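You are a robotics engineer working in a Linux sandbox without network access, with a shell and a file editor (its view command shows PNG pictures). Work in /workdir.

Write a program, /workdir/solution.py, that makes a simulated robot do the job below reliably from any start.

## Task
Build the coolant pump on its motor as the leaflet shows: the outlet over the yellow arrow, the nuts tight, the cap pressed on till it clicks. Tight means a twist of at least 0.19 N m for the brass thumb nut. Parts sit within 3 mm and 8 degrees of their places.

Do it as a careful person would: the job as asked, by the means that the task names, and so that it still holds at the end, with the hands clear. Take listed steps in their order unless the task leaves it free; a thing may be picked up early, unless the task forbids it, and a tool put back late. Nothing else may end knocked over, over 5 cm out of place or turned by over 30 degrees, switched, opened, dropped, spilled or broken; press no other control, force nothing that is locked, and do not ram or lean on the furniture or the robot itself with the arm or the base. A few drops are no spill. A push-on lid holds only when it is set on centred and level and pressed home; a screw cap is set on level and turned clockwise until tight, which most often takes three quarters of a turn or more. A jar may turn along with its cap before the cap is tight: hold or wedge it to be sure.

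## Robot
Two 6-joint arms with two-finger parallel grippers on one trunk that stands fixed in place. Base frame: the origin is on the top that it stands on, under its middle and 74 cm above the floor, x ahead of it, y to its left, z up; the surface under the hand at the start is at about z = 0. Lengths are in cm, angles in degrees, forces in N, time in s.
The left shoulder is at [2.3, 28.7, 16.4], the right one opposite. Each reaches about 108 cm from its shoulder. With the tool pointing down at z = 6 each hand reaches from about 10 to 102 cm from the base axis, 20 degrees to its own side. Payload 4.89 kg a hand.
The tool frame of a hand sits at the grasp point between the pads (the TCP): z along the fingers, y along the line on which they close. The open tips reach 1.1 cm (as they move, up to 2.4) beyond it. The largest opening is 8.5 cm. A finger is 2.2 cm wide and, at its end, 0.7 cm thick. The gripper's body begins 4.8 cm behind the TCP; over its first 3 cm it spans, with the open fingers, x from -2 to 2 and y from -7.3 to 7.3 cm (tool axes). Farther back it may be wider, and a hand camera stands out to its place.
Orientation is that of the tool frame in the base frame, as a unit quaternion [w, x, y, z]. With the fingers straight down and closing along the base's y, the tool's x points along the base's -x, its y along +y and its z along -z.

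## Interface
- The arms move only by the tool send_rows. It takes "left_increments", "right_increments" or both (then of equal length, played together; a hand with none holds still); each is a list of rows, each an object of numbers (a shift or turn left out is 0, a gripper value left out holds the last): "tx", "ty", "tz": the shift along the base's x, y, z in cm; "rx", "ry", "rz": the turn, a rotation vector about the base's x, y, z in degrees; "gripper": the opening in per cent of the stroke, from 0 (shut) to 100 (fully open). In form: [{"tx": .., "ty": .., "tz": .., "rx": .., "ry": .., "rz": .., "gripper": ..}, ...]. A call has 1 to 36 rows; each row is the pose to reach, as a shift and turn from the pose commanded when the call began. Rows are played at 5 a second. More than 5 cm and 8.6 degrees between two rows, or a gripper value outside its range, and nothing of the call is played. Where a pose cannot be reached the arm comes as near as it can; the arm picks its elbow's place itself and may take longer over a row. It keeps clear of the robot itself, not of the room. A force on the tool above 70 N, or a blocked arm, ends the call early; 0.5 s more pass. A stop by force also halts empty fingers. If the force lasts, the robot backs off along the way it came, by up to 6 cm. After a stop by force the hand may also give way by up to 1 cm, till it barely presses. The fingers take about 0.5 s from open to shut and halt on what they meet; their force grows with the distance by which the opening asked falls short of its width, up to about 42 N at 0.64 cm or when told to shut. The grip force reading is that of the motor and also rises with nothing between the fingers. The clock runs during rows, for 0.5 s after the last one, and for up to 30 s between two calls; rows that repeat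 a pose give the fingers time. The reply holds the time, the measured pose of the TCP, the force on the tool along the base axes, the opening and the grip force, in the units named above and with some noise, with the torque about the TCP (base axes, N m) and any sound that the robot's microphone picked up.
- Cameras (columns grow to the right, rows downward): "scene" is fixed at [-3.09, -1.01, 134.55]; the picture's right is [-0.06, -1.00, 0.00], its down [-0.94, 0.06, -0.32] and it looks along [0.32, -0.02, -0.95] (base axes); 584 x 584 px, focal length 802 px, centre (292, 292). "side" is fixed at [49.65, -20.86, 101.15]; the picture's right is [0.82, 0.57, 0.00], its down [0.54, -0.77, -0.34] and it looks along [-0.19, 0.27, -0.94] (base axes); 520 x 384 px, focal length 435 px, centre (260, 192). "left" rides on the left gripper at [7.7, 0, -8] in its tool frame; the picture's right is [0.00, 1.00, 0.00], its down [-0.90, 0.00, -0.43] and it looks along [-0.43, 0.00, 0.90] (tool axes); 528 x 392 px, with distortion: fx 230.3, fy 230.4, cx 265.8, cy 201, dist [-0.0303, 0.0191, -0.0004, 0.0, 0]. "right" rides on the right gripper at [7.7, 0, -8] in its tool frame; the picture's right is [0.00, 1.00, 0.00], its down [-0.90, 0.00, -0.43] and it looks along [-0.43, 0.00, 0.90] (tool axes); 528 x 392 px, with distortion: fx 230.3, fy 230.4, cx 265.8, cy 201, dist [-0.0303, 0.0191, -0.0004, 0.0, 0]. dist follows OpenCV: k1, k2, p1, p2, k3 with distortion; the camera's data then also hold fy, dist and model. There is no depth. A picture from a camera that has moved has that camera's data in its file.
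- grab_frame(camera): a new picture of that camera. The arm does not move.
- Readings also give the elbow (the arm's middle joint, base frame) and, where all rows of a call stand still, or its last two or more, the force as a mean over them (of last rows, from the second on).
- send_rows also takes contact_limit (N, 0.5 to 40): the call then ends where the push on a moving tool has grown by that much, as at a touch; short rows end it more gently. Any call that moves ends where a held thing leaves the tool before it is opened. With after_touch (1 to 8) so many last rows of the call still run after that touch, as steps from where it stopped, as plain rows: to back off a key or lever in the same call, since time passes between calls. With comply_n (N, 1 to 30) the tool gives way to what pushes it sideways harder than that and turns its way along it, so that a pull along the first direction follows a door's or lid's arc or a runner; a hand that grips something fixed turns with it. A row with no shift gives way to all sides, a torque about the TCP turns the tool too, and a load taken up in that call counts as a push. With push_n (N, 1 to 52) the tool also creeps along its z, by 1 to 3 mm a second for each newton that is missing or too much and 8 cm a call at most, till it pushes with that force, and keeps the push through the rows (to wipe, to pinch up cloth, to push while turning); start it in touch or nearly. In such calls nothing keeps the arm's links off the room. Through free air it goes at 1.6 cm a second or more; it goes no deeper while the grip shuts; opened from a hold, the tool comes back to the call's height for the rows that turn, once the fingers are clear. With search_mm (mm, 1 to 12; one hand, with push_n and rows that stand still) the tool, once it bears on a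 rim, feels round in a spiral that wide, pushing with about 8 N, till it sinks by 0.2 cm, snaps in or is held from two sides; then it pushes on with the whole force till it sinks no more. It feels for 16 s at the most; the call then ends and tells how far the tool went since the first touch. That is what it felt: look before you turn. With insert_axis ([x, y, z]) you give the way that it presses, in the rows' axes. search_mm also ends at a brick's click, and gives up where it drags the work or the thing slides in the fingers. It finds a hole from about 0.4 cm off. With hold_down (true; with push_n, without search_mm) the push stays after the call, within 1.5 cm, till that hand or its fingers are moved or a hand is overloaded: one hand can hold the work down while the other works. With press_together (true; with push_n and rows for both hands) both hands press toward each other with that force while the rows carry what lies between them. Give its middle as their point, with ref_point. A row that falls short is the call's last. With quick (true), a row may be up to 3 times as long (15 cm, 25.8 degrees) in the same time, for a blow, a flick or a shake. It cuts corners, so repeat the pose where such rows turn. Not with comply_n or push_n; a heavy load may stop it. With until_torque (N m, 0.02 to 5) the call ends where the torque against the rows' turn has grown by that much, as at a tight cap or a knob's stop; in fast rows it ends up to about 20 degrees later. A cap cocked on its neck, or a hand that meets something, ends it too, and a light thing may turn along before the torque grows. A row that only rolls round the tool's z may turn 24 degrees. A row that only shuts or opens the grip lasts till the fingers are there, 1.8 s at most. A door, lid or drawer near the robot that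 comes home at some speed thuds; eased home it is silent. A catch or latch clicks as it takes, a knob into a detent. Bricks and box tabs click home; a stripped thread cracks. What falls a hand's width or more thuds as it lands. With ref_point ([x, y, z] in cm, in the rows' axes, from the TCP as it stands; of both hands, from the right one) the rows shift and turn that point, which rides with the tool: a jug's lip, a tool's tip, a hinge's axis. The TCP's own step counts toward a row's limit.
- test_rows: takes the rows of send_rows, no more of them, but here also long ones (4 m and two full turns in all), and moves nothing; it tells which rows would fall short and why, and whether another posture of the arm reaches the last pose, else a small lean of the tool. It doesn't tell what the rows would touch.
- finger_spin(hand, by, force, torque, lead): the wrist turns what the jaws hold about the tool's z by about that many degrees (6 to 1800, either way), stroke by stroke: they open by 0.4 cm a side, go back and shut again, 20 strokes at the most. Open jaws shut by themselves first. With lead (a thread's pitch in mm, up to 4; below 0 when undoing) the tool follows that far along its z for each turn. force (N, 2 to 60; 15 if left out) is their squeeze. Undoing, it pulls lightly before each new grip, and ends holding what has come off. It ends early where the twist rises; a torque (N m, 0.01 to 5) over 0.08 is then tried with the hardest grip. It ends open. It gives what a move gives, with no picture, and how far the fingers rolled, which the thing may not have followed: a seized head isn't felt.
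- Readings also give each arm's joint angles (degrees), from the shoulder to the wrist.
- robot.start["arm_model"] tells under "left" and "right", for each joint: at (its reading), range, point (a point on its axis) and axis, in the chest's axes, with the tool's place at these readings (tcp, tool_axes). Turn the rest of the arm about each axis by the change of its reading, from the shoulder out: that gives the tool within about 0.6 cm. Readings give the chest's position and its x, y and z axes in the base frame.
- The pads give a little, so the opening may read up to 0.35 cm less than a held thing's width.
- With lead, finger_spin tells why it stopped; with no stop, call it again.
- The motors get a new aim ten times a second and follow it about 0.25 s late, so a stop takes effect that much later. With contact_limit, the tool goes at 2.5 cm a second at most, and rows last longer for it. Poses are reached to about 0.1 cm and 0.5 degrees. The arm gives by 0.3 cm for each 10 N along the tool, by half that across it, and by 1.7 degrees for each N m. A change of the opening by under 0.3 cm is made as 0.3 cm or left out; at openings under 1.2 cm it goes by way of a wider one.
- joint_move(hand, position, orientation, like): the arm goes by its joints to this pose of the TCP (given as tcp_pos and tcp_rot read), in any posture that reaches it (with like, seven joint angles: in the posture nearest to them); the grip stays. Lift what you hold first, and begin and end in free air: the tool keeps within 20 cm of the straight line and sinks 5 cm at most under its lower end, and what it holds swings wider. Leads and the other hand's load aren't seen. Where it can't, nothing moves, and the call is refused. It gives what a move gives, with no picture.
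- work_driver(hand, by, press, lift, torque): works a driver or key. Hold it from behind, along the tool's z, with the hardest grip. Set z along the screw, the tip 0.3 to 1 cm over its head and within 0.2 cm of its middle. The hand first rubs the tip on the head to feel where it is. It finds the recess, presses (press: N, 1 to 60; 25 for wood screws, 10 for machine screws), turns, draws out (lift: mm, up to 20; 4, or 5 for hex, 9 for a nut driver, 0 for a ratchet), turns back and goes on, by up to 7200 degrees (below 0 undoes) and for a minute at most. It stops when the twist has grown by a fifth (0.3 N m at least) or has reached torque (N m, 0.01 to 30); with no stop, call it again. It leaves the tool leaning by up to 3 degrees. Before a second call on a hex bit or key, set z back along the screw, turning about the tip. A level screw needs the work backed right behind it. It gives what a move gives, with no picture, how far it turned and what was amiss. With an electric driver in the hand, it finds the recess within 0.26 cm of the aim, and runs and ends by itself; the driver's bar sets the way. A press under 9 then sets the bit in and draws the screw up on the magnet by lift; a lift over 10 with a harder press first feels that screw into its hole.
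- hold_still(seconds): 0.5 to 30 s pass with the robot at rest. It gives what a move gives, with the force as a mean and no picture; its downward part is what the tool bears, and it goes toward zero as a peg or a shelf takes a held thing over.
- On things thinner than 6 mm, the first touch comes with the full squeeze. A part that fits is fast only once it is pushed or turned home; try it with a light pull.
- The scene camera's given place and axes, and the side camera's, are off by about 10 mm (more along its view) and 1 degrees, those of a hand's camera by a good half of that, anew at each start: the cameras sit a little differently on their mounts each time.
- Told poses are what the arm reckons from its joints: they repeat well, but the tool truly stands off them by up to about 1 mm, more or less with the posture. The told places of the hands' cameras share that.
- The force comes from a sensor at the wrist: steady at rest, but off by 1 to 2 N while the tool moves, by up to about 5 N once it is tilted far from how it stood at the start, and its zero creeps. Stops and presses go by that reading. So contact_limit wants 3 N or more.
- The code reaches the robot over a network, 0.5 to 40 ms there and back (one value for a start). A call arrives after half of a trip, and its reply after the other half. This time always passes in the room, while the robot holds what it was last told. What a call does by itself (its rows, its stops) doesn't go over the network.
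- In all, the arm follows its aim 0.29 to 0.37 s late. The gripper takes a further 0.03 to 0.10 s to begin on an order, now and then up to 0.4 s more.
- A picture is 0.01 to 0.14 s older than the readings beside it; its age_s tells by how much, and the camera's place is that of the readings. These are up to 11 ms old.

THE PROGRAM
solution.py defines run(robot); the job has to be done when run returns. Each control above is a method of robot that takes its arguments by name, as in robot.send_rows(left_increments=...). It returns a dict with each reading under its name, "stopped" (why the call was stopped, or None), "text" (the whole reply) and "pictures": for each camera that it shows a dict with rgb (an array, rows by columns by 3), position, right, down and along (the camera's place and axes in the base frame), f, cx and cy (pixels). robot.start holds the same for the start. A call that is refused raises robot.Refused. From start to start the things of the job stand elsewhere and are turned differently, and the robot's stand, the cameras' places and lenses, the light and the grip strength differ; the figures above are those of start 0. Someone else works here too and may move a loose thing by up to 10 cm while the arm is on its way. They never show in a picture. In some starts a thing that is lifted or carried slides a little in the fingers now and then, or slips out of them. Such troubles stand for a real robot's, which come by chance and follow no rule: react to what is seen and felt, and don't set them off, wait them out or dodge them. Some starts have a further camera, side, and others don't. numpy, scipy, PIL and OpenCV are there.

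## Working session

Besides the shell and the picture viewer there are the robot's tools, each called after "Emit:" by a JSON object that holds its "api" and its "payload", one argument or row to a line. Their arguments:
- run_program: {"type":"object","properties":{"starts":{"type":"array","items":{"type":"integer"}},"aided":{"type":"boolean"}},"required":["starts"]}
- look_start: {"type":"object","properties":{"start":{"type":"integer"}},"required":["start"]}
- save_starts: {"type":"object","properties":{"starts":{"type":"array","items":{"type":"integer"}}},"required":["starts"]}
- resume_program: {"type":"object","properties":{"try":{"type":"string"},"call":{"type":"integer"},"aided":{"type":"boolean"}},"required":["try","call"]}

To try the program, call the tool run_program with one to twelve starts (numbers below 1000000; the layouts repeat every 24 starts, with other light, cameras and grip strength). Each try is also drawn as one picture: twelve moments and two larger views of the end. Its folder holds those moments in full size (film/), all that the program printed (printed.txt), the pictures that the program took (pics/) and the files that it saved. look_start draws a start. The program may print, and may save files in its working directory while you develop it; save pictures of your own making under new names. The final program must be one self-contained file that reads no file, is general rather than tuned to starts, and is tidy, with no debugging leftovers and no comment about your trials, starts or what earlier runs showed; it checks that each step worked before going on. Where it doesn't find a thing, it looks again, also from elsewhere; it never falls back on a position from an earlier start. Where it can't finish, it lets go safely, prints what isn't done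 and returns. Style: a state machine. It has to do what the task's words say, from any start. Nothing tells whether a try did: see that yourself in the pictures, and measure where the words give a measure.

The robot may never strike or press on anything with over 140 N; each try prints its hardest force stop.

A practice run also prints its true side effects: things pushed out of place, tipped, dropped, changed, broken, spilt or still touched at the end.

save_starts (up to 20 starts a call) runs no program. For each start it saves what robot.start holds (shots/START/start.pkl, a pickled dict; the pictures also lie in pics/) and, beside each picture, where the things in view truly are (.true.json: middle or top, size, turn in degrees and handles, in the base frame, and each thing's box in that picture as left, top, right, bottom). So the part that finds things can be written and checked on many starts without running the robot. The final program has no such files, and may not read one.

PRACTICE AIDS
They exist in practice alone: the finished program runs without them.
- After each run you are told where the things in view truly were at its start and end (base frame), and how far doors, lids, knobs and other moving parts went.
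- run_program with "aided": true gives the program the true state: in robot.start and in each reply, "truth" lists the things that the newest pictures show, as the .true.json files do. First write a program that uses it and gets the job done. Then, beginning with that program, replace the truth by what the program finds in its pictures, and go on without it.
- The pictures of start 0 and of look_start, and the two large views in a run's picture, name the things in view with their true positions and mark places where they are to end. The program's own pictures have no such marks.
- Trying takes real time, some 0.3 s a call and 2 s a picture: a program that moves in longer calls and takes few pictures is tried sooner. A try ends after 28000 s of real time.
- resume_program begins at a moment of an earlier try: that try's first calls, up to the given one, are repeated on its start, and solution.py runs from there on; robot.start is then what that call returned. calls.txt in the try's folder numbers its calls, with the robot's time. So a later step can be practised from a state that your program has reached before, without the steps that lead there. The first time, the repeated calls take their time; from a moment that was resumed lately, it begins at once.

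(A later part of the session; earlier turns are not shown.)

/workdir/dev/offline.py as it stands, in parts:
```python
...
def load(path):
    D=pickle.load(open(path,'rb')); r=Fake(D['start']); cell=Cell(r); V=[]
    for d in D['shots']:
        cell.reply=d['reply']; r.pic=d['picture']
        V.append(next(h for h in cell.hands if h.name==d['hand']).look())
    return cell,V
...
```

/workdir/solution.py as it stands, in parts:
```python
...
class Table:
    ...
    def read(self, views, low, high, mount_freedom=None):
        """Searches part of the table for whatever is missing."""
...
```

```bash
cd /workdir; cat > tmp/over.py <<'EOF'
"""Pictures taken over the pump, the last of each visit."""
import cv2,numpy as np,glob,os,json,sys
def visits(run,at):
    fs=sorted(glob.glob(f'/workdir/runs/{run}/pics/*.png'),key=lambda f:int(os.path.basename(f).split('_')[0]))
    out=[]; last=None
    for n in fs:
        if os.path.basename(n).startswith('000'): continue
        d=json.load(open(n[:-4]+'.json')); p=np.array(d['position'])
        near=np.hypot(*(p[:2]-at))<13 and 22<p[2]<37
        if near: last=n
        elif last: out.append(last); last=None
    return out+[last]*bool(last)
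rows=[]
for run,at in (('053_start159',(17.2,4.9)),('053_start163',(22.7,2.3))):
    v=visits(run,np.array(at))[:9]; tiles=[]
    for n in v[1:9]:
        im=cv2.imread(n)[60:300,150:380]; im=cv2.resize(im,None,fx=1.7,fy=1.7,interpolation=cv2.INTER_CUBIC)
        cv2.putText(im,run[-3:]+' '+os.path.basename(n)[:5],(4,18),cv2.FONT_HERSHEY_SIMPLEX,.6,(0,0,255),2); tiles.append(im)
    rows+=[np.hstack(tiles[:4]),np.hstack(tiles[4:8])]
cv2.imwrite('/workdir/tmp/inner.png',np.vstack(rows))
EOF
python3 tmp/over.py
```

```text
(no output)
```

View /workdir/tmp/inner.png

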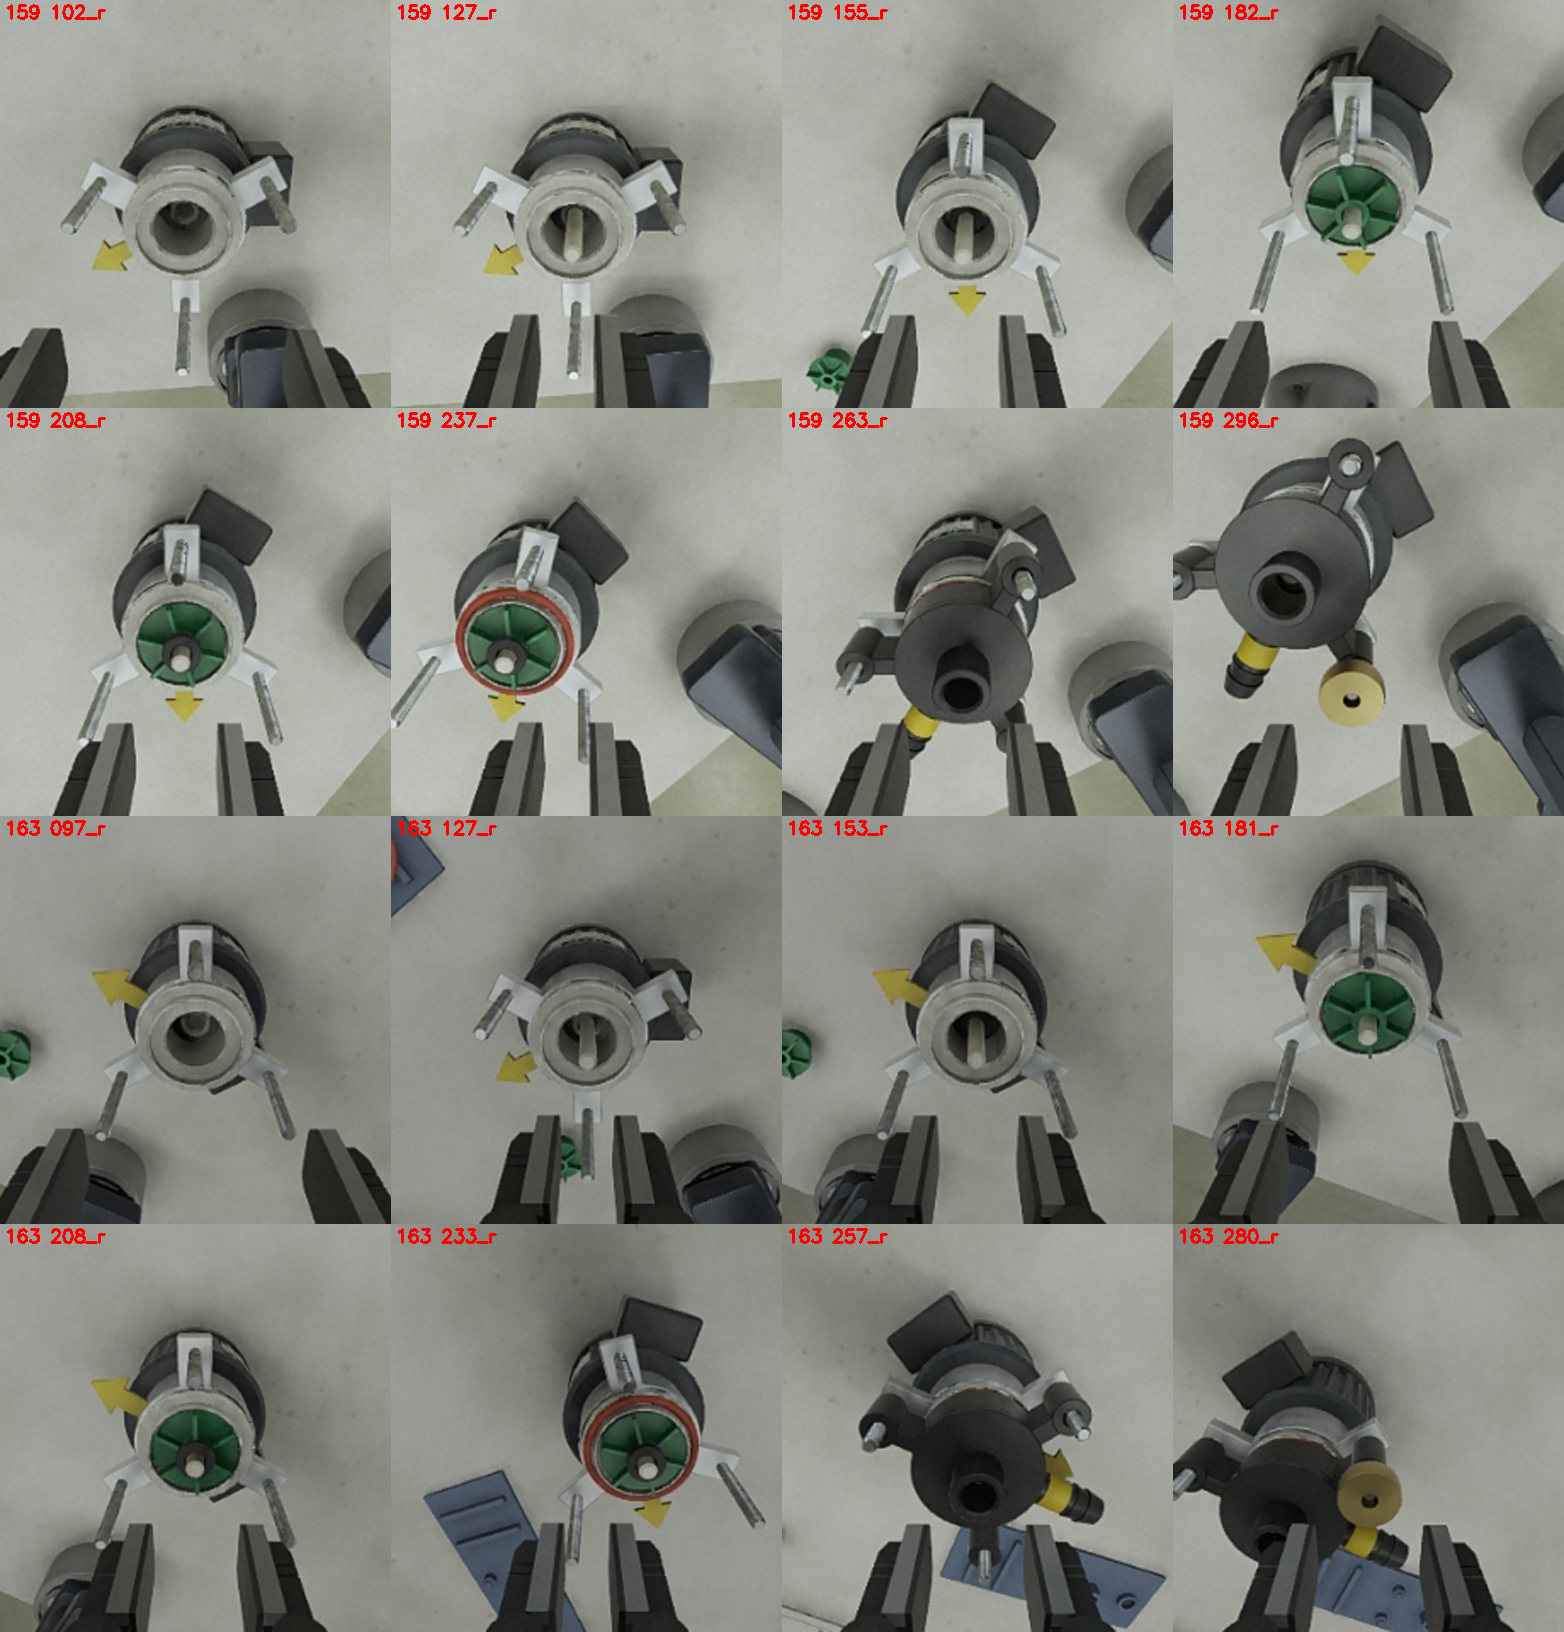

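View /workdir/runs/053_start161/film.png

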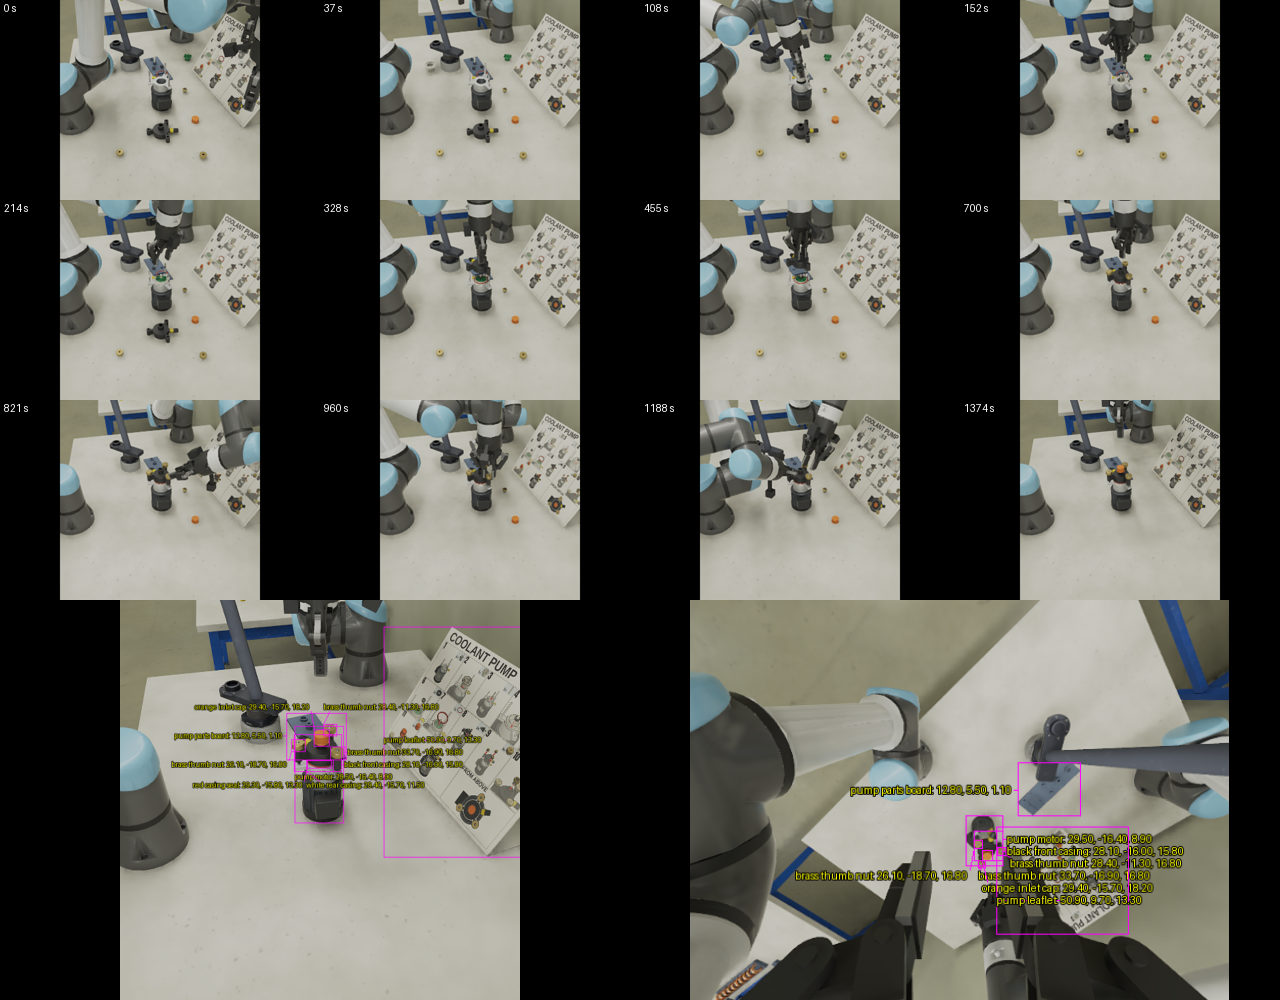

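```bash
cd /workdir; cat > tmp/setb.py <<'EOF'
import cv2,numpy as np,glob,os,json
def pics(run,t0,t1):
    grabs=[float(l.split()[1]) for l in open(f'runs/{run}/calls.txt') if 'grab' in l]
    fs=sorted((f for f in glob.glob(f'runs/{run}/pics/*.png') if not os.path.basename(f).startswith('000')),key=lambda f:int(os.path.basename(f).split('_')[0]))
    return [(t,f) for t,f in zip(grabs,fs) if t0<t<t1]
tiles=[]
for run,t0,t1,n in (('053_start161',285,470,16),('054_start167',150,215,8),('054_start166',335,470,24)):
    sel=pics(run,t0,t1); print(run,len(sel))
    for t,f in sel[:n]:
        im=cv2.resize(cv2.imread(f)[20:380,60:470],None,fx=.58,fy=.58,interpolation=cv2.INTER_AREA)
        cv2.putText(im,f'{run[-3:]} {os.path.basename(f)[:5]} {t:.0f}s',(4,14),cv2.FONT_HERSHEY_SIMPLEX,.5,(0,0,255),2); tiles.append(im)
    while len(tiles)%8: tiles.append(np.zeros_like(tiles[0]))
cv2.imwrite('tmp/setb.png',np.vstack([np.hstack(tiles[i:i+8]) for i in range(0,len(tiles),8)]))
EOF
python3 tmp/setb.py
```

```text
053_start161 11
054_start167 15
054_start166 29
```

View /workdir/tmp/setb.png

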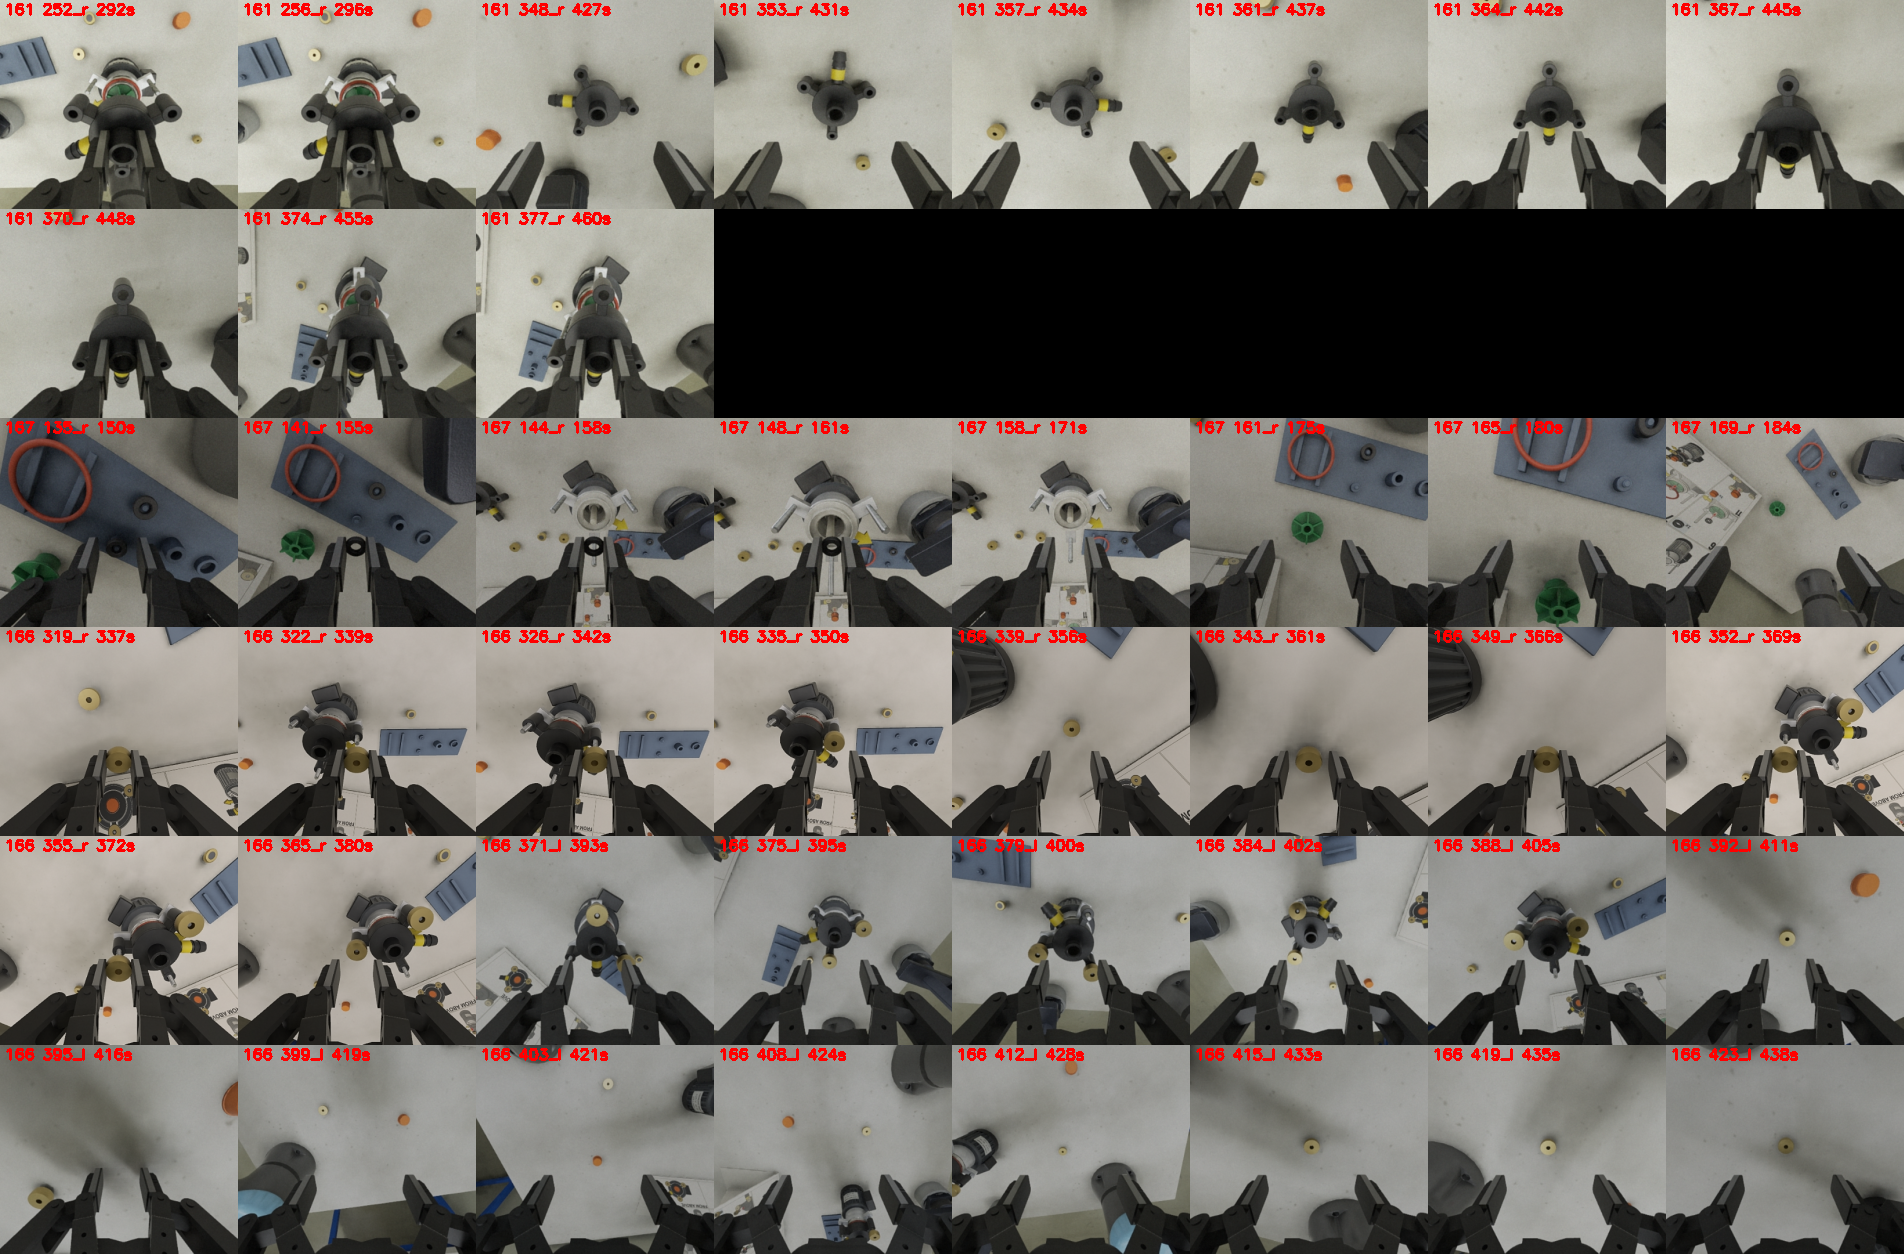

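```bash
cd /workdir; cmp solution.py tmp/final_052.py && cmp solution.py runs/054_start169/solution.py && echo same; grep -n "^import\|^from" solution.py; grep -n "open(\|pickle\|DEV\|dbg\|truth\|TODO\|imwrite" solution.py; grep -n "print(" solution.py; grep -n "#" solution.py | cut -c1-130 | head -40; python3 - <<'EOF'
import ast,re
s=open('/workdir/solution.py').read(); t=ast.parse(s)
names={n.name for n in ast.walk(t) if isinstance(n,(ast.FunctionDef,ast.ClassDef))}
print('unused:',[n for n in names if len(re.findall(r'\b'+n+r'\b',s))<2 and not n.startswith('__')])
EOF
python3 - <<'EOF'
import json,glob,os
fs=sorted((f for f in glob.glob('/workdir/runs/054_start166/pics/*.json')),key=lambda f:int(os.path.basename(f).split('_')[0]))
print([os.path.basename(f)[:5] for f in fs if abs(json.load(open(f))['position'][2]-36)<.3])
EOF
```

```text
same
7:import itertools
8:from contextlib import suppress
9:from dataclasses import dataclass, field, replace
10:from functools import cached_property, reduce
12:import cv2
13:import numpy as np
14:from scipy import ndimage
15:from scipy.optimize import least_squares
16:from scipy.sparse.csgraph import dijkstra
17:from scipy.spatial import ConvexHull
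18:from scipy.spatial.transform import Rotation
1475:                print(f'Setback: {setback}.')
2150:                print(f'Not done: the {part.name} is not fitted.')
2152:                print(f'Not done: the {part.name} is not made fast.')
2156:        print('The pump is built.')
29:# ---------------------------------------------------------------- geometry
106:# ---------------------------------------------------------------- the robot's shape
215:# ---------------------------------------------------------------- motion
508:# ---------------------------------------------------------------- pictures
739:# ---------------------------------------------------------------- shapes of the things
951:# ---------------------------------------------------------------- finding and measuring
1092:NARROW, WIDE = (3, 2, 1.5, 1.25), (4, 2.5, 1.5, 1.25)       # pixels searched, round by round
1157:# ---------------------------------------------------------------- what stands on the table
1167:    width: float            # of the place where the fingers take it
1168:    tip: float              # how far over its foot the finger tips are then
1169:    entry: float            # where it meets the pump on its way down
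1170:    release: float          # where it is let go
1171:    seat: np.ndarray        # where it comes to rest, in the motor's frame
1172:    home: tuple = None      # its place on the parts board, if it has one
1173:    thing: Thing = None     # where it is, while it is loose
1174:    stage: int = LOOSE      # FITTED: seen in its place; SNUG: run down; FAST: tight or clicked home
1175:    doubtful: bool = False  # it may have been knocked over or dropped since it was last seen
1176:    rounds: int = 0         # how often it has been tightened
1177:    tried: list = field(default_factory=list)       # hand and tool pose of each grip so far
1178:    misses: list = field(default_factory=list)      # places where it seemed to be, but was not
1413:# ---------------------------------------------------------------- the job
1454:    HOVER = 20.             # height of a part's foot as it comes over the pump
1455:    KNURL = 2.              # from the TCP to the middle of a nut that is being turned
1456:    TIGHT = 0.205           # the least twist that is accepted of a nut, in N m
1457:    SLIPPING = np.array([0.2, 0.2, 0.02, 1, 1, 2])      # how far a held part may be off
1458:    LARGE = (REAR, IMPELLER, FRONT)     # large enough to show how far they have sunk in the fingers
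1484:    # ------------------------------------------------------------ helpers
1562:    # ------------------------------------------------------------ finding and choosing
1631:    # ------------------------------------------------------------ taking and placing
1835:    # ------------------------------------------------------------ fallen parts
1926:    # ------------------------------------------------------------ nuts
2100:    # ------------------------------------------------------------ the cap
2122:    # ------------------------------------------------------------ setbacks and the end
unused: ['on_plane']
['254_r', '258_r', '262_r', '267_r']
```

```bash
cd /workdir; grep -n -A8 "def on_plane" src/*.py; python3 - <<'EOF'
import ast,re
s=open('/workdir/solution.py').read(); t=ast.parse(s)
stores={n.id for n in ast.walk(t) if isinstance(n,ast.Name) and isinstance(n.ctx,ast.Store)}|{n.attr for n in ast.walk(t) if isinstance(n,ast.Attribute) and isinstance(n.ctx,ast.Store)}
loads={n.id for n in ast.walk(t) if isinstance(n,ast.Name) and isinstance(n.ctx,ast.Load)}|{n.attr for n in ast.walk(t) if isinstance(n,ast.Attribute) and isinstance(n.ctx,ast.Load)}
print('never read:',stores-loads)
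defs={n.name for n in ast.walk(t) if isinstance(n,(ast.FunctionDef,ast.ClassDef))}
print('never called:',defs-loads)
for f in ast.walk(t):
    if isinstance(f,ast.FunctionDef):
        used={n.id for n in ast.walk(f) if isinstance(n,ast.Name) and isinstance(n.ctx,ast.Load)}
        loc={n.id for n in ast.walk(f) if isinstance(n,ast.Name) and isinstance(n.ctx,ast.Store)}|{a.arg for a in f.args.args}
        u=loc-used-{'_','self'}
        if u: print(f.name,f.lineno,u)
imps={a.asname or a.name for n in ast.walk(t) if isinstance(n,(ast.Import,ast.ImportFrom)) for a in n.names}
print('imports unused:',imps-loads)
EOF
```

```text
src/c_pictures.py:83:    def on_plane(self, pixels, z):
src/c_pictures.py-84-        rays = self.bearings(pixels) @ self.axes.T
src/c_pictures.py-85-        return self.eye + rays * (z - self.eye[2]) / np.minimum(rays[:, 2:], -0.05)
src/c_pictures.py-86-
src/c_pictures.py-87-    def inside(self, pixels):
src/c_pictures.py-88-        return np.all((pixels > 3) & (pixels < self.size - 4), -1)
src/c_pictures.py-89-
src/c_pictures.py-90-    def sees(self, points, screens):
src/c_pictures.py-91-        """Which points are in the picture and hidden neither by the robot nor by a screen."""
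never read: {'_'}
never called: {'on_plane', '__init__'}
imports unused: set()
```

```bash
cd /workdir; sed -i '83,86d' src/c_pictures.py; sh dev/build.sh; cp dev/final.py solution.py; cp solution.py tmp/final_055.py; diff tmp/final_052.py solution.py; grep -c "bearings" solution.py; python3 -m py_compile solution.py && echo ok
```

```text
588,591d587
<     def on_plane(self, pixels, z):
<         rays = self.bearings(pixels) @ self.axes.T
<         return self.eye + rays * (z - self.eye[2]) / np.minimum(rays[:, 2:], -0.05)
< 
2
ok
```

Emit:
{"api": "run_program", "payload": {
  "starts": [170,171,172,173,174]
}}

```text
start 170: the program ran to its end; ended at 1150 s after 816 calls; force stops 0; side effects: none; picture: runs/055_start170/film.png
truly, at the start (base frame, cm): pump motor middle [18.7, 8.9, 8.9], turned -19.0 degrees; white rear casing middle [23.1, 39.5, 2.1], turned 3.0 degrees; ceramic spindle middle [33.0, 30.5, 3.4], turned -91.0 degrees; carbon thrust ring middle [30.9, 26.0, 1.7], turned -91.0 degrees; carbon thrust ring middle [35.1, 26.0, 1.7], turned -91.0 degrees; green impeller middle [23.2, 29.4, 1.5], turned -63.0 degrees; red casing seal middle [32.9, 19.5, 1.6], turned -91.0 degrees; black front casing middle [37.6, -14.3, 2.3], turned 79.0 degrees; brass inlet strainer middle [45.5, 23.6, 1.1], turned -72.0 degrees; brass thumb nut middle [45.6, -29.9, 0.8], turned 76.0 degrees; brass thumb nut middle [14.3, -16.2, 0.8], turned 161.0 degrees; brass thumb nut middle [32.2, 4.4, 0.8], turned -179.0 degrees; orange inlet cap middle [19.9, -23.8, 0.9], turned -117.0 degrees; pump leaflet middle [61.6, 6.4, 13.3], turned -87.0 degrees; pump parts board middle [32.9, 26.5, 1.1], turned -91.0 degrees
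truly, at the end (base frame, cm): pump motor middle [18.9, 8.7, 8.9], turned -21.0 degrees; white rear casing middle [19.3, 8.0, 11.5], turned -44.0 degrees; ceramic spindle middle [19.4, 8.0, 12.7], turned -154.0 degrees; carbon thrust ring middle [19.4, 8.0, 14.4], turned -37.0 degrees; carbon thrust ring middle [19.4, 8.0, 10.9], turned -39.0 degrees; green impeller middle [19.4, 8.0, 12.7], turned -128.0 degrees; red casing seal middle [19.3, 8.0, 13.3], turned -126.0 degrees; black front casing middle [20.3, 8.8, 15.8], turned -21.0 degrees; brass inlet strainer middle [19.3, 8.0, 17.7], turned -124.0 degrees; brass thumb nut middle [20.9, 12.3, 16.8], turned 74.0 degrees; brass thumb nut middle [22.1, 4.6, 16.8], turned -114.0 degrees; brass thumb nut middle [14.8, 7.4, 16.8], turned -173.0 degrees; orange inlet cap middle [19.3, 8.0, 18.2], turned -63.0 degrees; pump parts board middle [32.9, 26.5, 1.1], turned -91.0 degrees
Setback: stopped in row 10 (right hand): the held thing left the tool; the commanded pose is now the measured one.
Setback: the thumb nut 3 is not on the pump.
Setback: stopped in row 4 (right hand): the held thing left the tool; the commanded pose is now the measured one.
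The pump is built.

start 171: the program ran to its end; ended at 945 s after 646 calls; force stops 0; side effects: none; picture: runs/055_start171/film.png
truly, at the start (base frame, cm): pump motor middle [29.1, 15.6, 8.9], turned 78.0 degrees; white rear casing middle [8.4, 28.3, 2.1], turned 88.0 degrees; ceramic spindle middle [36.1, 43.1, 3.4], turned -87.0 degrees; carbon thrust ring middle [34.3, 38.5, 1.7], turned -87.0 degrees; carbon thrust ring middle [38.5, 38.7, 1.7], turned -87.0 degrees; green impeller middle [27.6, 43.7, 1.5], turned -109.0 degrees; red casing seal middle [36.6, 32.1, 1.6], turned -87.0 degrees; black front casing middle [9.5, -13.3, 2.3], turned -166.0 degrees; brass inlet strainer middle [41.4, 18.9, 1.1], turned 56.0 degrees; brass thumb nut middle [29.4, 4.9, 0.8], turned 108.0 degrees; brass thumb nut middle [48.7, 3.7, 0.8], turned 47.0 degrees; brass thumb nut middle [47.0, -13.5, 0.8], turned -51.0 degrees; orange inlet cap middle [33.9, -21.7, 0.9], turned -162.0 degrees; pump leaflet middle [63.2, 4.6, 13.3], turned -93.0 degrees; pump parts board middle [36.3, 39.1, 1.1], turned -87.0 degrees
truly, at the end (base frame, cm): pump motor middle [29.0, 15.6, 8.9], turned 79.0 degrees; white rear casing middle [29.7, 16.1, 11.5], turned 78.0 degrees; green impeller middle [29.7, 16.0, 12.7], turned 166.0 degrees; red casing seal middle [29.7, 16.2, 13.3], turned -145.0 degrees; black front casing middle [28.6, 16.8, 15.8], turned 79.0 degrees; brass inlet strainer middle [29.6, 16.0, 17.7], turned 46.0 degrees; brass thumb nut middle [32.6, 19.5, 16.8], turned 114.0 degrees; brass thumb nut middle [31.1, 11.8, 16.8], turned 37.0 degrees; brass thumb nut middle [25.2, 16.9, 16.8], turned -74.0 degrees; orange inlet cap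 middle [29.6, 16.0, 18.2], turned 155.0 degrees; pump parts board middle [36.3, 39.1, 1.1], turned -87.0 degrees; pump leaflet middle [63.2, 4.6, 13.3], turned -93.0 degrees
The pump is built.

start 172: the program ran to its end; ended at 1056 s after 696 calls; force stops 0; side effects: none; picture: runs/055_start172/film.png
truly, at the start (base frame, cm): pump motor middle [34.4, -21.9, 8.9], turned 14.0 degrees; white rear casing middle [22.5, -9.2, 2.1], turned 67.0 degrees; ceramic spindle middle [14.1, 13.2, 3.4], turned -29.0 degrees; carbon thrust ring middle [17.0, 9.3, 1.7], turned -29.0 degrees; carbon thrust ring middle [19.1, 13.0, 1.7], turned -29.0 degrees; green impeller middle [-5.1, 11.3, 1.5], turned -2.0 degrees; red casing seal middle [23.7, 7.9, 1.6], turned -29.0 degrees; black front casing middle [13.8, -29.3, 2.3], turned 56.0 degrees; brass inlet strainer middle [30.0, -1.7, 1.1], turned -178.0 degrees; brass thumb nut middle [49.8, -42.7, 0.8], turned 159.0 degrees; brass thumb nut middle [8.9, -10.5, 0.8], turned -47.0 degrees; brass thumb nut middle [45.3, -13.0, 0.8], turned 64.0 degrees; orange inlet cap middle [59.2, -35.4, 0.9], turned -56.0 degrees; pump leaflet middle [55.3, 2.1, 13.3], turned -42.0 degrees; pump parts board middle [17.6, 11.3, 1.1], turned -29.0 degrees
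truly, at the end (base frame, cm): pump motor middle [34.4, -22.0, 8.9], turned 13.0 degrees; white rear casing middle [35.0, -22.4, 11.5], turned 67.0 degrees; ceramic spindle middle [35.0, -22.4, 12.7], turned -97.0 degrees; carbon thrust ring middle [35.0, -22.4, 14.4], turned -122.0 degrees; carbon thrust ring middle [35.0, -22.4, 10.9], turned -130.0 degrees; green impeller middle [35.0, -22.4, 12.7], turned -80.0 degrees; red casing seal middle [35.0, -22.4, 13.3], turned -61.0 degrees; black front casing middle [35.4, -21.2, 15.8], turned 13.0 degrees; brass inlet strainer middle [35.0, -22.4, 17.7], turned -165.0 degrees; brass thumb nut middle [39.4, -23.6, 16.8], turned 177.0 degrees; brass thumb nut middle [31.8, -25.4, 16.8], turned -42.0 degrees; brass thumb nut middle [34.1, -17.9, 16.8], turned 5.0 degrees; orange inlet cap middle [35.0, -22.4, 18.2], turned -43.0 degrees; pump leaflet middle [55.3, 2.1, 13.3], turned -42.0 degrees
The pump is built.

start 173: the program ran to its end; ended at 929 s after 650 calls; force stops 0; side effects: none; picture: runs/055_start173/film.png
truly, at the start (base frame, cm): pump motor middle [18.6, -0.3, 8.9], turned 49.0 degrees; white rear casing middle [42.9, -13.4, 2.1], turned 122.0 degrees; ceramic spindle middle [33.0, 19.4, 3.4], turned -82.0 degrees; carbon thrust ring middle [31.7, 14.7, 1.7], turned -82.0 degrees; carbon thrust ring middle [35.8, 15.2, 1.7], turned -82.0 degrees; green impeller middle [43.9, 38.0, 1.5], turned -178.0 degrees; red casing seal middle [34.5, 8.5, 1.6], turned -82.0 degrees; black front casing middle [16.6, -17.2, 2.3], turned 91.0 degrees; brass inlet strainer middle [52.8, 25.4, 1.1], turned -39.0 degrees; brass thumb nut middle [34.9, -4.6, 0.8], turned -79.0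 degrees; brass thumb nut middle [28.6, -39.2, 0.8], turned 4.0 degrees; brass thumb nut middle [41.8, 0.8, 0.8], turned -174.0 degrees; orange inlet cap middle [43.2, -24.2, 0.9], turned -29.0 degrees; pump leaflet middle [62.7, -2.8, 13.3], turned -92.0 degrees; pump parts board middle [33.6, 15.4, 1.1], turned -82.0 degrees
truly, at the end (base frame, cm): pump motor middle [18.7, -0.6, 8.9], turned 45.0 degrees; white rear casing middle [19.6, -0.5, 11.5], turned -178.0 degrees; ceramic spindle middle [19.6, -0.5, 12.7], turned -90.0 degrees; carbon thrust ring middle [19.6, -0.5, 14.4], turned -134.0 degrees; carbon thrust ring middle [19.6, -0.5, 10.9], turned -92.0 degrees; green impeller middle [19.6, -0.5, 12.7], turned 120.0 degrees; red casing seal middle [19.5, -0.5, 13.3], turned -74.0 degrees; black front casing middle [19.1, 0.7, 15.8], turned 46.0 degrees; brass inlet strainer middle [19.5, -0.5, 17.7], turned 7.0 degrees; brass thumb nut middle [23.8, 0.6, 16.8], turned -103.0 degrees; brass thumb nut middle [18.3, -4.9, 16.8], turned 0.0 degrees; brass thumb nut middle [16.3, 2.6, 16.8], turned 153.0 degrees; orange inlet cap middle [19.5, -0.5, 18.2], turned 15.0 degrees; pump parts board middle [33.6, 15.4, 1.1], turned -82.0 degrees
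The pump is built.

start 174: the program ran to its end; ended at 905 s after 634 calls; force stops 0; side effects: none; picture: runs/055_start174/film.png
truly, at the start (base frame, cm): pump motor middle [21.4, -7.9, 8.9], turned 85.0 degrees; white rear casing middle [39.2, 45.4, 2.1], turned 36.0 degrees; ceramic spindle middle [22.3, 29.8, 3.4], turned -90.0 degrees; carbon thrust ring middle [20.3, 25.3, 1.7], turned -90.0 degrees; carbon thrust ring middle [24.5, 25.3, 1.7], turned -90.0 degrees; green impeller middle [51.3, 23.3, 1.5], turned 171.0 degrees; red casing seal middle [22.3, 18.8, 1.6], turned -90.0 degrees; black front casing middle [15.0, -22.9, 2.3], turned 18.0 degrees; brass inlet strainer middle [7.3, 4.9, 1.1], turned 50.0 degrees; brass thumb nut middle [33.5, -12.2, 0.8], turned 131.0 degrees; brass thumb nut middle [30.0, -37.1, 0.8], turned 41.0 degrees; brass thumb nut middle [35.0, -3.8, 0.8], turned -3.0 degrees; orange inlet cap middle [27.3, -23.5, 0.9], turned -40.0 degrees; pump leaflet middle [62.5, -5.6, 13.3], turned -88.0 degrees
truly, at the end (base frame, cm): pump motor middle [21.5, -7.9, 8.9], turned 85.0 degrees; white rear casing middle [22.0, -7.3, 11.5], turned 13.0 degrees; green impeller middle [21.9, -7.3, 12.7], turned -178.0 degrees; red casing seal middle [22.0, -7.3, 13.3], turned -110.0 degrees; black front casing middle [21.0, -6.7, 15.8], turned 86.0 degrees; brass inlet strainer middle [22.1, -7.3, 17.7], turned 47.0 degrees; brass thumb nut middle [24.6, -3.7, 16.8], turned 125.0 degrees; brass thumb nut middle [17.6, -7.0, 16.8], turned -4.0 degrees; brass thumb nut middle [23.9, -11.4, 16.8], turned -23.0 degrees; orange inlet cap middle [22.0, -7.4, 18.2], turned -45.0 degrees
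The pump is built.
```

Emit:
{"api": "run_program", "payload": {
  "starts": [175,176,177,178,179]
}}

```text
start 175: the program ran to its end; ended at 974 s after 663 calls; force stops 0; side effects: none; picture: runs/056_start175/film.png
truly, at the start (base frame, cm): pump motor middle [20.3, -10.1, 8.9], turned 170.0 degrees; white rear casing middle [6.7, -14.2, 2.1], turned 137.0 degrees; ceramic spindle middle [7.2, 11.5, 3.4], turned -50.0 degrees; carbon thrust ring middle [8.6, 6.8, 1.7], turned -50.0 degrees; carbon thrust ring middle [11.8, 9.5, 1.7], turned -50.0 degrees; green impeller middle [9.8, 25.9, 1.5], turned -3.0 degrees; red casing seal middle [14.3, 3.1, 1.6], turned -50.0 degrees; black front casing middle [14.5, -28.9, 2.3], turned 114.0 degrees; brass inlet strainer middle [28.8, 16.9, 1.1], turned -36.0 degrees; brass thumb nut middle [56.3, -22.6, 0.8], turned 91.0 degrees; brass thumb nut middle [33.5, -20.0, 0.8], turned 2.0 degrees; brass thumb nut middle [28.8, -2.0, 0.8], turned -5.0 degrees; orange inlet cap middle [34.1, -6.7, 0.9], turned -15.0 degrees; pump leaflet middle [55.3, 0.7, 13.3], turned -47.0 degrees
truly, at the end (base frame, cm): pump motor middle [20.7, -9.9, 8.9], turned 169.0 degrees; white rear casing middle [20.2, -9.3, 11.5], turned 115.0 degrees; ceramic spindle middle [20.3, -9.3, 12.7], turned -77.0 degrees; carbon thrust ring middle [20.3, -9.4, 14.4], turned -85.0 degrees; carbon thrust ring middle [20.3, -9.4, 10.9], turned -109.0 degrees; green impeller middle [20.3, -9.3, 12.7], turned 7.0 degrees; red casing seal middle [20.3, -9.4, 13.3], turned -37.0 degrees; black front casing middle [19.3, -10.3, 15.8], turned 169.0 degrees; brass inlet strainer middle [20.2, -9.3, 17.7], turned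 -17.0 degrees; brass thumb nut middle [19.3, -13.7, 16.8], turned 85.0 degrees; brass thumb nut middle [16.8, -6.3, 16.8], turned 19.0 degrees; brass thumb nut middle [24.4, -7.8, 16.8], turned -17.0 degrees; orange inlet cap middle [20.2, -9.3, 18.2], turned -27.0 degrees; pump parts board middle [9.8, 8.4, 1.1], turned -50.0 degrees; pump leaflet middle [55.3, 0.7, 13.3], turned -47.0 degrees
Setback: the impeller is not between the fingers.
The pump is built.

start 176: the program ran to its end; ended at 1094 s after 725 calls; force stops 0; side effects: none; picture: runs/056_start176/film.png
truly, at the start (base frame, cm): pump motor middle [23.2, -14.7, 8.9], turned 177.0 degrees; white rear casing middle [-3.9, -17.4, 2.1], turned -64.0 degrees; ceramic spindle middle [8.5, 5.7, 3.4], turned -45.0 degrees; carbon thrust ring middle [10.3, 1.1, 1.7], turned -45.0 degrees; carbon thrust ring middle [13.2, 4.0, 1.7], turned -45.0 degrees; green impeller middle [8.4, 19.0, 1.5], turned -33.0 degrees; red casing seal middle [16.3, -2.1, 1.6], turned -45.0 degrees; black front casing middle [32.5, -34.6, 2.3], turned -54.0 degrees; brass inlet strainer middle [7.9, -6.9, 1.1], turned 49.0 degrees; brass thumb nut middle [49.2, -52.6, 0.8], turned 177.0 degrees; brass thumb nut middle [39.0, -21.5, 0.8], turned -180.0 degrees; brass thumb nut middle [18.4, -24.6, 0.8], turned -35.0 degrees; orange inlet cap middle [54.7, -38.7, 0.9], turned -4.0 degrees; pump leaflet middle [48.2, -2.6, 13.3], turned -55.0 degrees
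truly, at the end (base frame, cm): pump motor middle [23.6, -14.5, 8.9], turned 176.0 degrees; white rear casing middle [23.0, -14.0, 11.5], turned -113.0 degrees; green impeller middle [22.9, -14.0, 12.7], turned -139.0 degrees; red casing seal middle [23.0, -14.0, 13.3], turned -112.0 degrees; black front casing middle [22.3, -15.1, 15.8], turned 176.0 degrees; brass inlet strainer middle [23.0, -14.0, 17.7], turned 14.0 degrees; brass thumb nut middle [19.3, -11.4, 16.8], turned -113.0 degrees; brass thumb nut middle [27.1, -11.9, 16.8], turned 150.0 degrees; brass thumb nut middle [22.7, -18.4, 16.8], turned -36.0 degrees; orange inlet cap middle [23.0, -14.0, 18.2], turned -37.0 degrees; pump leaflet middle [48.2, -2.6, 13.3], turned -55.0 degrees; pump parts board middle [11.3, 2.8, 1.1], turned -45.0 degrees
Setback: thumb nut 1 does not get tight.
The pump is built.

start 177: the program ran to its end; ended at 965 s after 631 calls; force stops 0; side effects: none; picture: runs/056_start177/film.png
truly, at the start (base frame, cm): pump motor middle [34.0, 19.8, 8.9], turned -179.0 degrees; white rear casing middle [13.5, 22.1, 2.1], turned 63.0 degrees; ceramic spindle middle [35.0, 43.0, 3.4], turned -90.0 degrees; carbon thrust ring middle [33.0, 38.5, 1.7], turned -90.0 degrees; carbon thrust ring middle [37.2, 38.5, 1.7], turned -90.0 degrees; green impeller middle [23.7, 51.6, 1.5], turned -175.0 degrees; red casing seal middle [35.0, 32.0, 1.6], turned -90.0 degrees; black front casing middle [18.4, -2.3, 2.3], turned -71.0 degrees; brass inlet strainer middle [43.1, 43.1, 1.1], turned -60.0 degrees; brass thumb nut middle [18.4, -13.6, 0.8], turned 28.0 degrees; brass thumb nut middle [47.7, 8.5, 0.8], turned 142.0 degrees; brass thumb nut middle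 [45.4, 13.1, 0.8], turned -89.0 degrees; orange inlet cap middle [29.5, 0.0, 0.9], turned 29.0 degrees; pump leaflet middle [61.8, 20.5, 13.3], turned -91.0 degrees
truly, at the end (base frame, cm): pump motor middle [33.9, 19.9, 8.9], turned -180.0 degrees; white rear casing middle [33.2, 20.5, 11.5], turned 17.0 degrees; carbon thrust ring middle [33.2, 20.6, 14.4], turned -94.0 degrees; carbon thrust ring middle [33.2, 20.6, 10.9], turned -75.0 degrees; red casing seal middle [33.2, 20.6, 13.3], turned -119.0 degrees; black front casing middle [32.7, 19.4, 15.8], turned -180.0 degrees; brass inlet strainer middle [33.3, 20.5, 17.7], turned -90.0 degrees; brass thumb nut middle [29.4, 22.7, 16.8], turned 73.0 degrees; brass thumb nut middle [33.3, 15.9, 16.8], turned 101.0 degrees; brass thumb nut middle [37.1, 22.7, 16.8], turned -78.0 degrees; orange inlet cap middle [33.3, 20.5, 18.2], turned 59.0 degrees; pump leaflet middle [61.8, 20.5, 13.3], turned -91.0 degrees; pump parts board middle [35.0, 39.0, 1.1], turned -90.0 degrees
The pump is built.

start 178: the program ran to its end; ended at 972 s after 640 calls; force stops 0; side effects: none; picture: runs/056_start178/film.png
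truly, at the start (base frame, cm): pump motor middle [24.5, 25.9, 8.9], turned 88.0 degrees; white rear casing middle [12.6, 17.0, 2.1], turned 92.0 degrees; ceramic spindle middle [35.0, 43.0, 3.4], turned -90.0 degrees; carbon thrust ring middle [33.0, 38.5, 1.7], turned -90.0 degrees; carbon thrust ring middle [37.2, 38.5, 1.7], turned -90.0 degrees; green impeller middle [24.7, 12.8, 1.5], turned 166.0 degrees; red casing seal middle [35.0, 32.0, 1.6], turned -90.0 degrees; black front casing middle [19.1, -2.4, 2.3], turned -177.0 degrees; brass inlet strainer middle [41.2, 24.4, 1.1], turned 10.0 degrees; brass thumb nut middle [27.7, -1.8, 0.8], turned 93.0 degrees; brass thumb nut middle [28.6, 5.5, 0.8], turned -123.0 degrees; brass thumb nut middle [44.9, 1.2, 0.8], turned -49.0 degrees; orange inlet cap middle [30.8, -10.5, 0.9], turned -16.0 degrees; pump parts board middle [35.0, 39.0, 1.1], turned -90.0 degrees; pump leaflet middle [60.6, 27.4, 13.3], turned -85.0 degrees
truly, at the end (base frame, cm): pump motor middle [24.8, 26.2, 8.9], turned 83.0 degrees; white rear casing middle [25.4, 26.7, 11.5], turned 84.0 degrees; carbon thrust ring middle [25.3, 26.8, 14.4], turned -110.0 degrees; carbon thrust ring middle [25.4, 26.8, 10.9], turned 180.0 degrees; green impeller middle [25.3, 26.8, 12.7], turned -143.0 degrees; red casing seal middle [25.3, 26.7, 13.3], turned -96.0 degrees; black front casing middle [24.4, 27.4, 15.8], turned 83.0 degrees; brass inlet strainer middle [25.4, 26.6, 17.7], turned 17.0 degrees; brass thumb nut middle [27.2, 22.6, 16.8], turned 113.0 degrees; brass thumb nut middle [28.1, 30.3, 16.8], turned -105.0 degrees; brass thumb nut middle [20.9, 27.3, 16.8], turned -84.0 degrees; orange inlet cap middle [25.4, 26.7, 18.2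], turned -8.0 degrees; pump parts board middle [35.0, 39.0, 1.1], turned -90.0 degrees; pump leaflet middle [60.6, 27.4, 13.3], turned -85.0 degrees
The pump is built.

start 179: the program ran to its end; ended at 1024 s after 726 calls; force stops 0; side effects: none; picture: runs/056_start179/film.png
truly, at the start (base frame, cm): pump motor middle [44.3, -20.5, 8.9], turned -79.0 degrees; white rear casing middle [28.3, 26.5, 2.1], turned 99.0 degrees; ceramic spindle middle [41.5, 19.9, 3.4], turned -75.0 degrees; carbon thrust ring middle [40.8, 15.1, 1.7], turned -75.0 degrees; carbon thrust ring middle [44.8, 16.2, 1.7], turned -75.0 degrees; green impeller middle [23.0, 8.0, 1.5], turned -6.0 degrees; red casing seal middle [44.4, 9.3, 1.6], turned -75.0 degrees; black front casing middle [44.2, -36.5, 2.3], turned -105.0 degrees; brass inlet strainer middle [29.9, 1.0, 1.1], turned 121.0 degrees; brass thumb nut middle [31.4, -6.6, 0.8], turned 178.0 degrees; brass thumb nut middle [28.8, -27.1, 0.8], turned -22.0 degrees; brass thumb nut middle [44.5, -6.3, 0.8], turned -115.0 degrees; orange inlet cap middle [21.8, -17.7, 0.9], turned -91.0 degrees; pump leaflet middle [62.5, 8.7, 13.3], turned -87.0 degrees; pump parts board middle [42.6, 16.1, 1.1], turned -75.0 degrees
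truly, at the end (base frame, cm): pump motor middle [44.4, -20.5, 8.9], turned -80.0 degrees; white rear casing middle [44.1, -21.3, 11.5], turned 49.0 degrees; ceramic spindle middle [44.1, -21.3, 12.7], turned -115.0 degrees; carbon thrust ring middle [44.2, -21.3, 14.4], turned 102.0 degrees; carbon thrust ring middle [44.1, -21.3, 10.9], turned -170.0 degrees; green impeller middle [44.2, -21.3, 12.7], turned -67.0 degrees; red casing seal middle [44.1, -21.3, 13.3], turned -132.0 degrees; black front casing middle [45.3, -21.6, 15.8], turned -80.0 degrees; brass inlet strainer middle [44.1, -21.2, 17.7], turned 161.0 degrees; brass thumb nut middle [42.5, -25.4, 16.8], turned 145.0 degrees; brass thumb nut middle [41.2, -17.8, 16.8], turned -24.0 degrees; brass thumb nut middle [48.5, -20.4, 16.8], turned -179.0 degrees; orange inlet cap middle [44.1, -21.2, 18.2], turned -146.0 degrees; pump leaflet middle [62.5, 8.7, 13.3], turned -87.0 degrees
Setback: stopped in row 4 (right hand): the held thing left the tool; the commanded pose is now the measured one.
Setback: stopped in row 6 (left hand): the held thing left the tool; the commanded pose is now the measured one.
The pump is built.
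```

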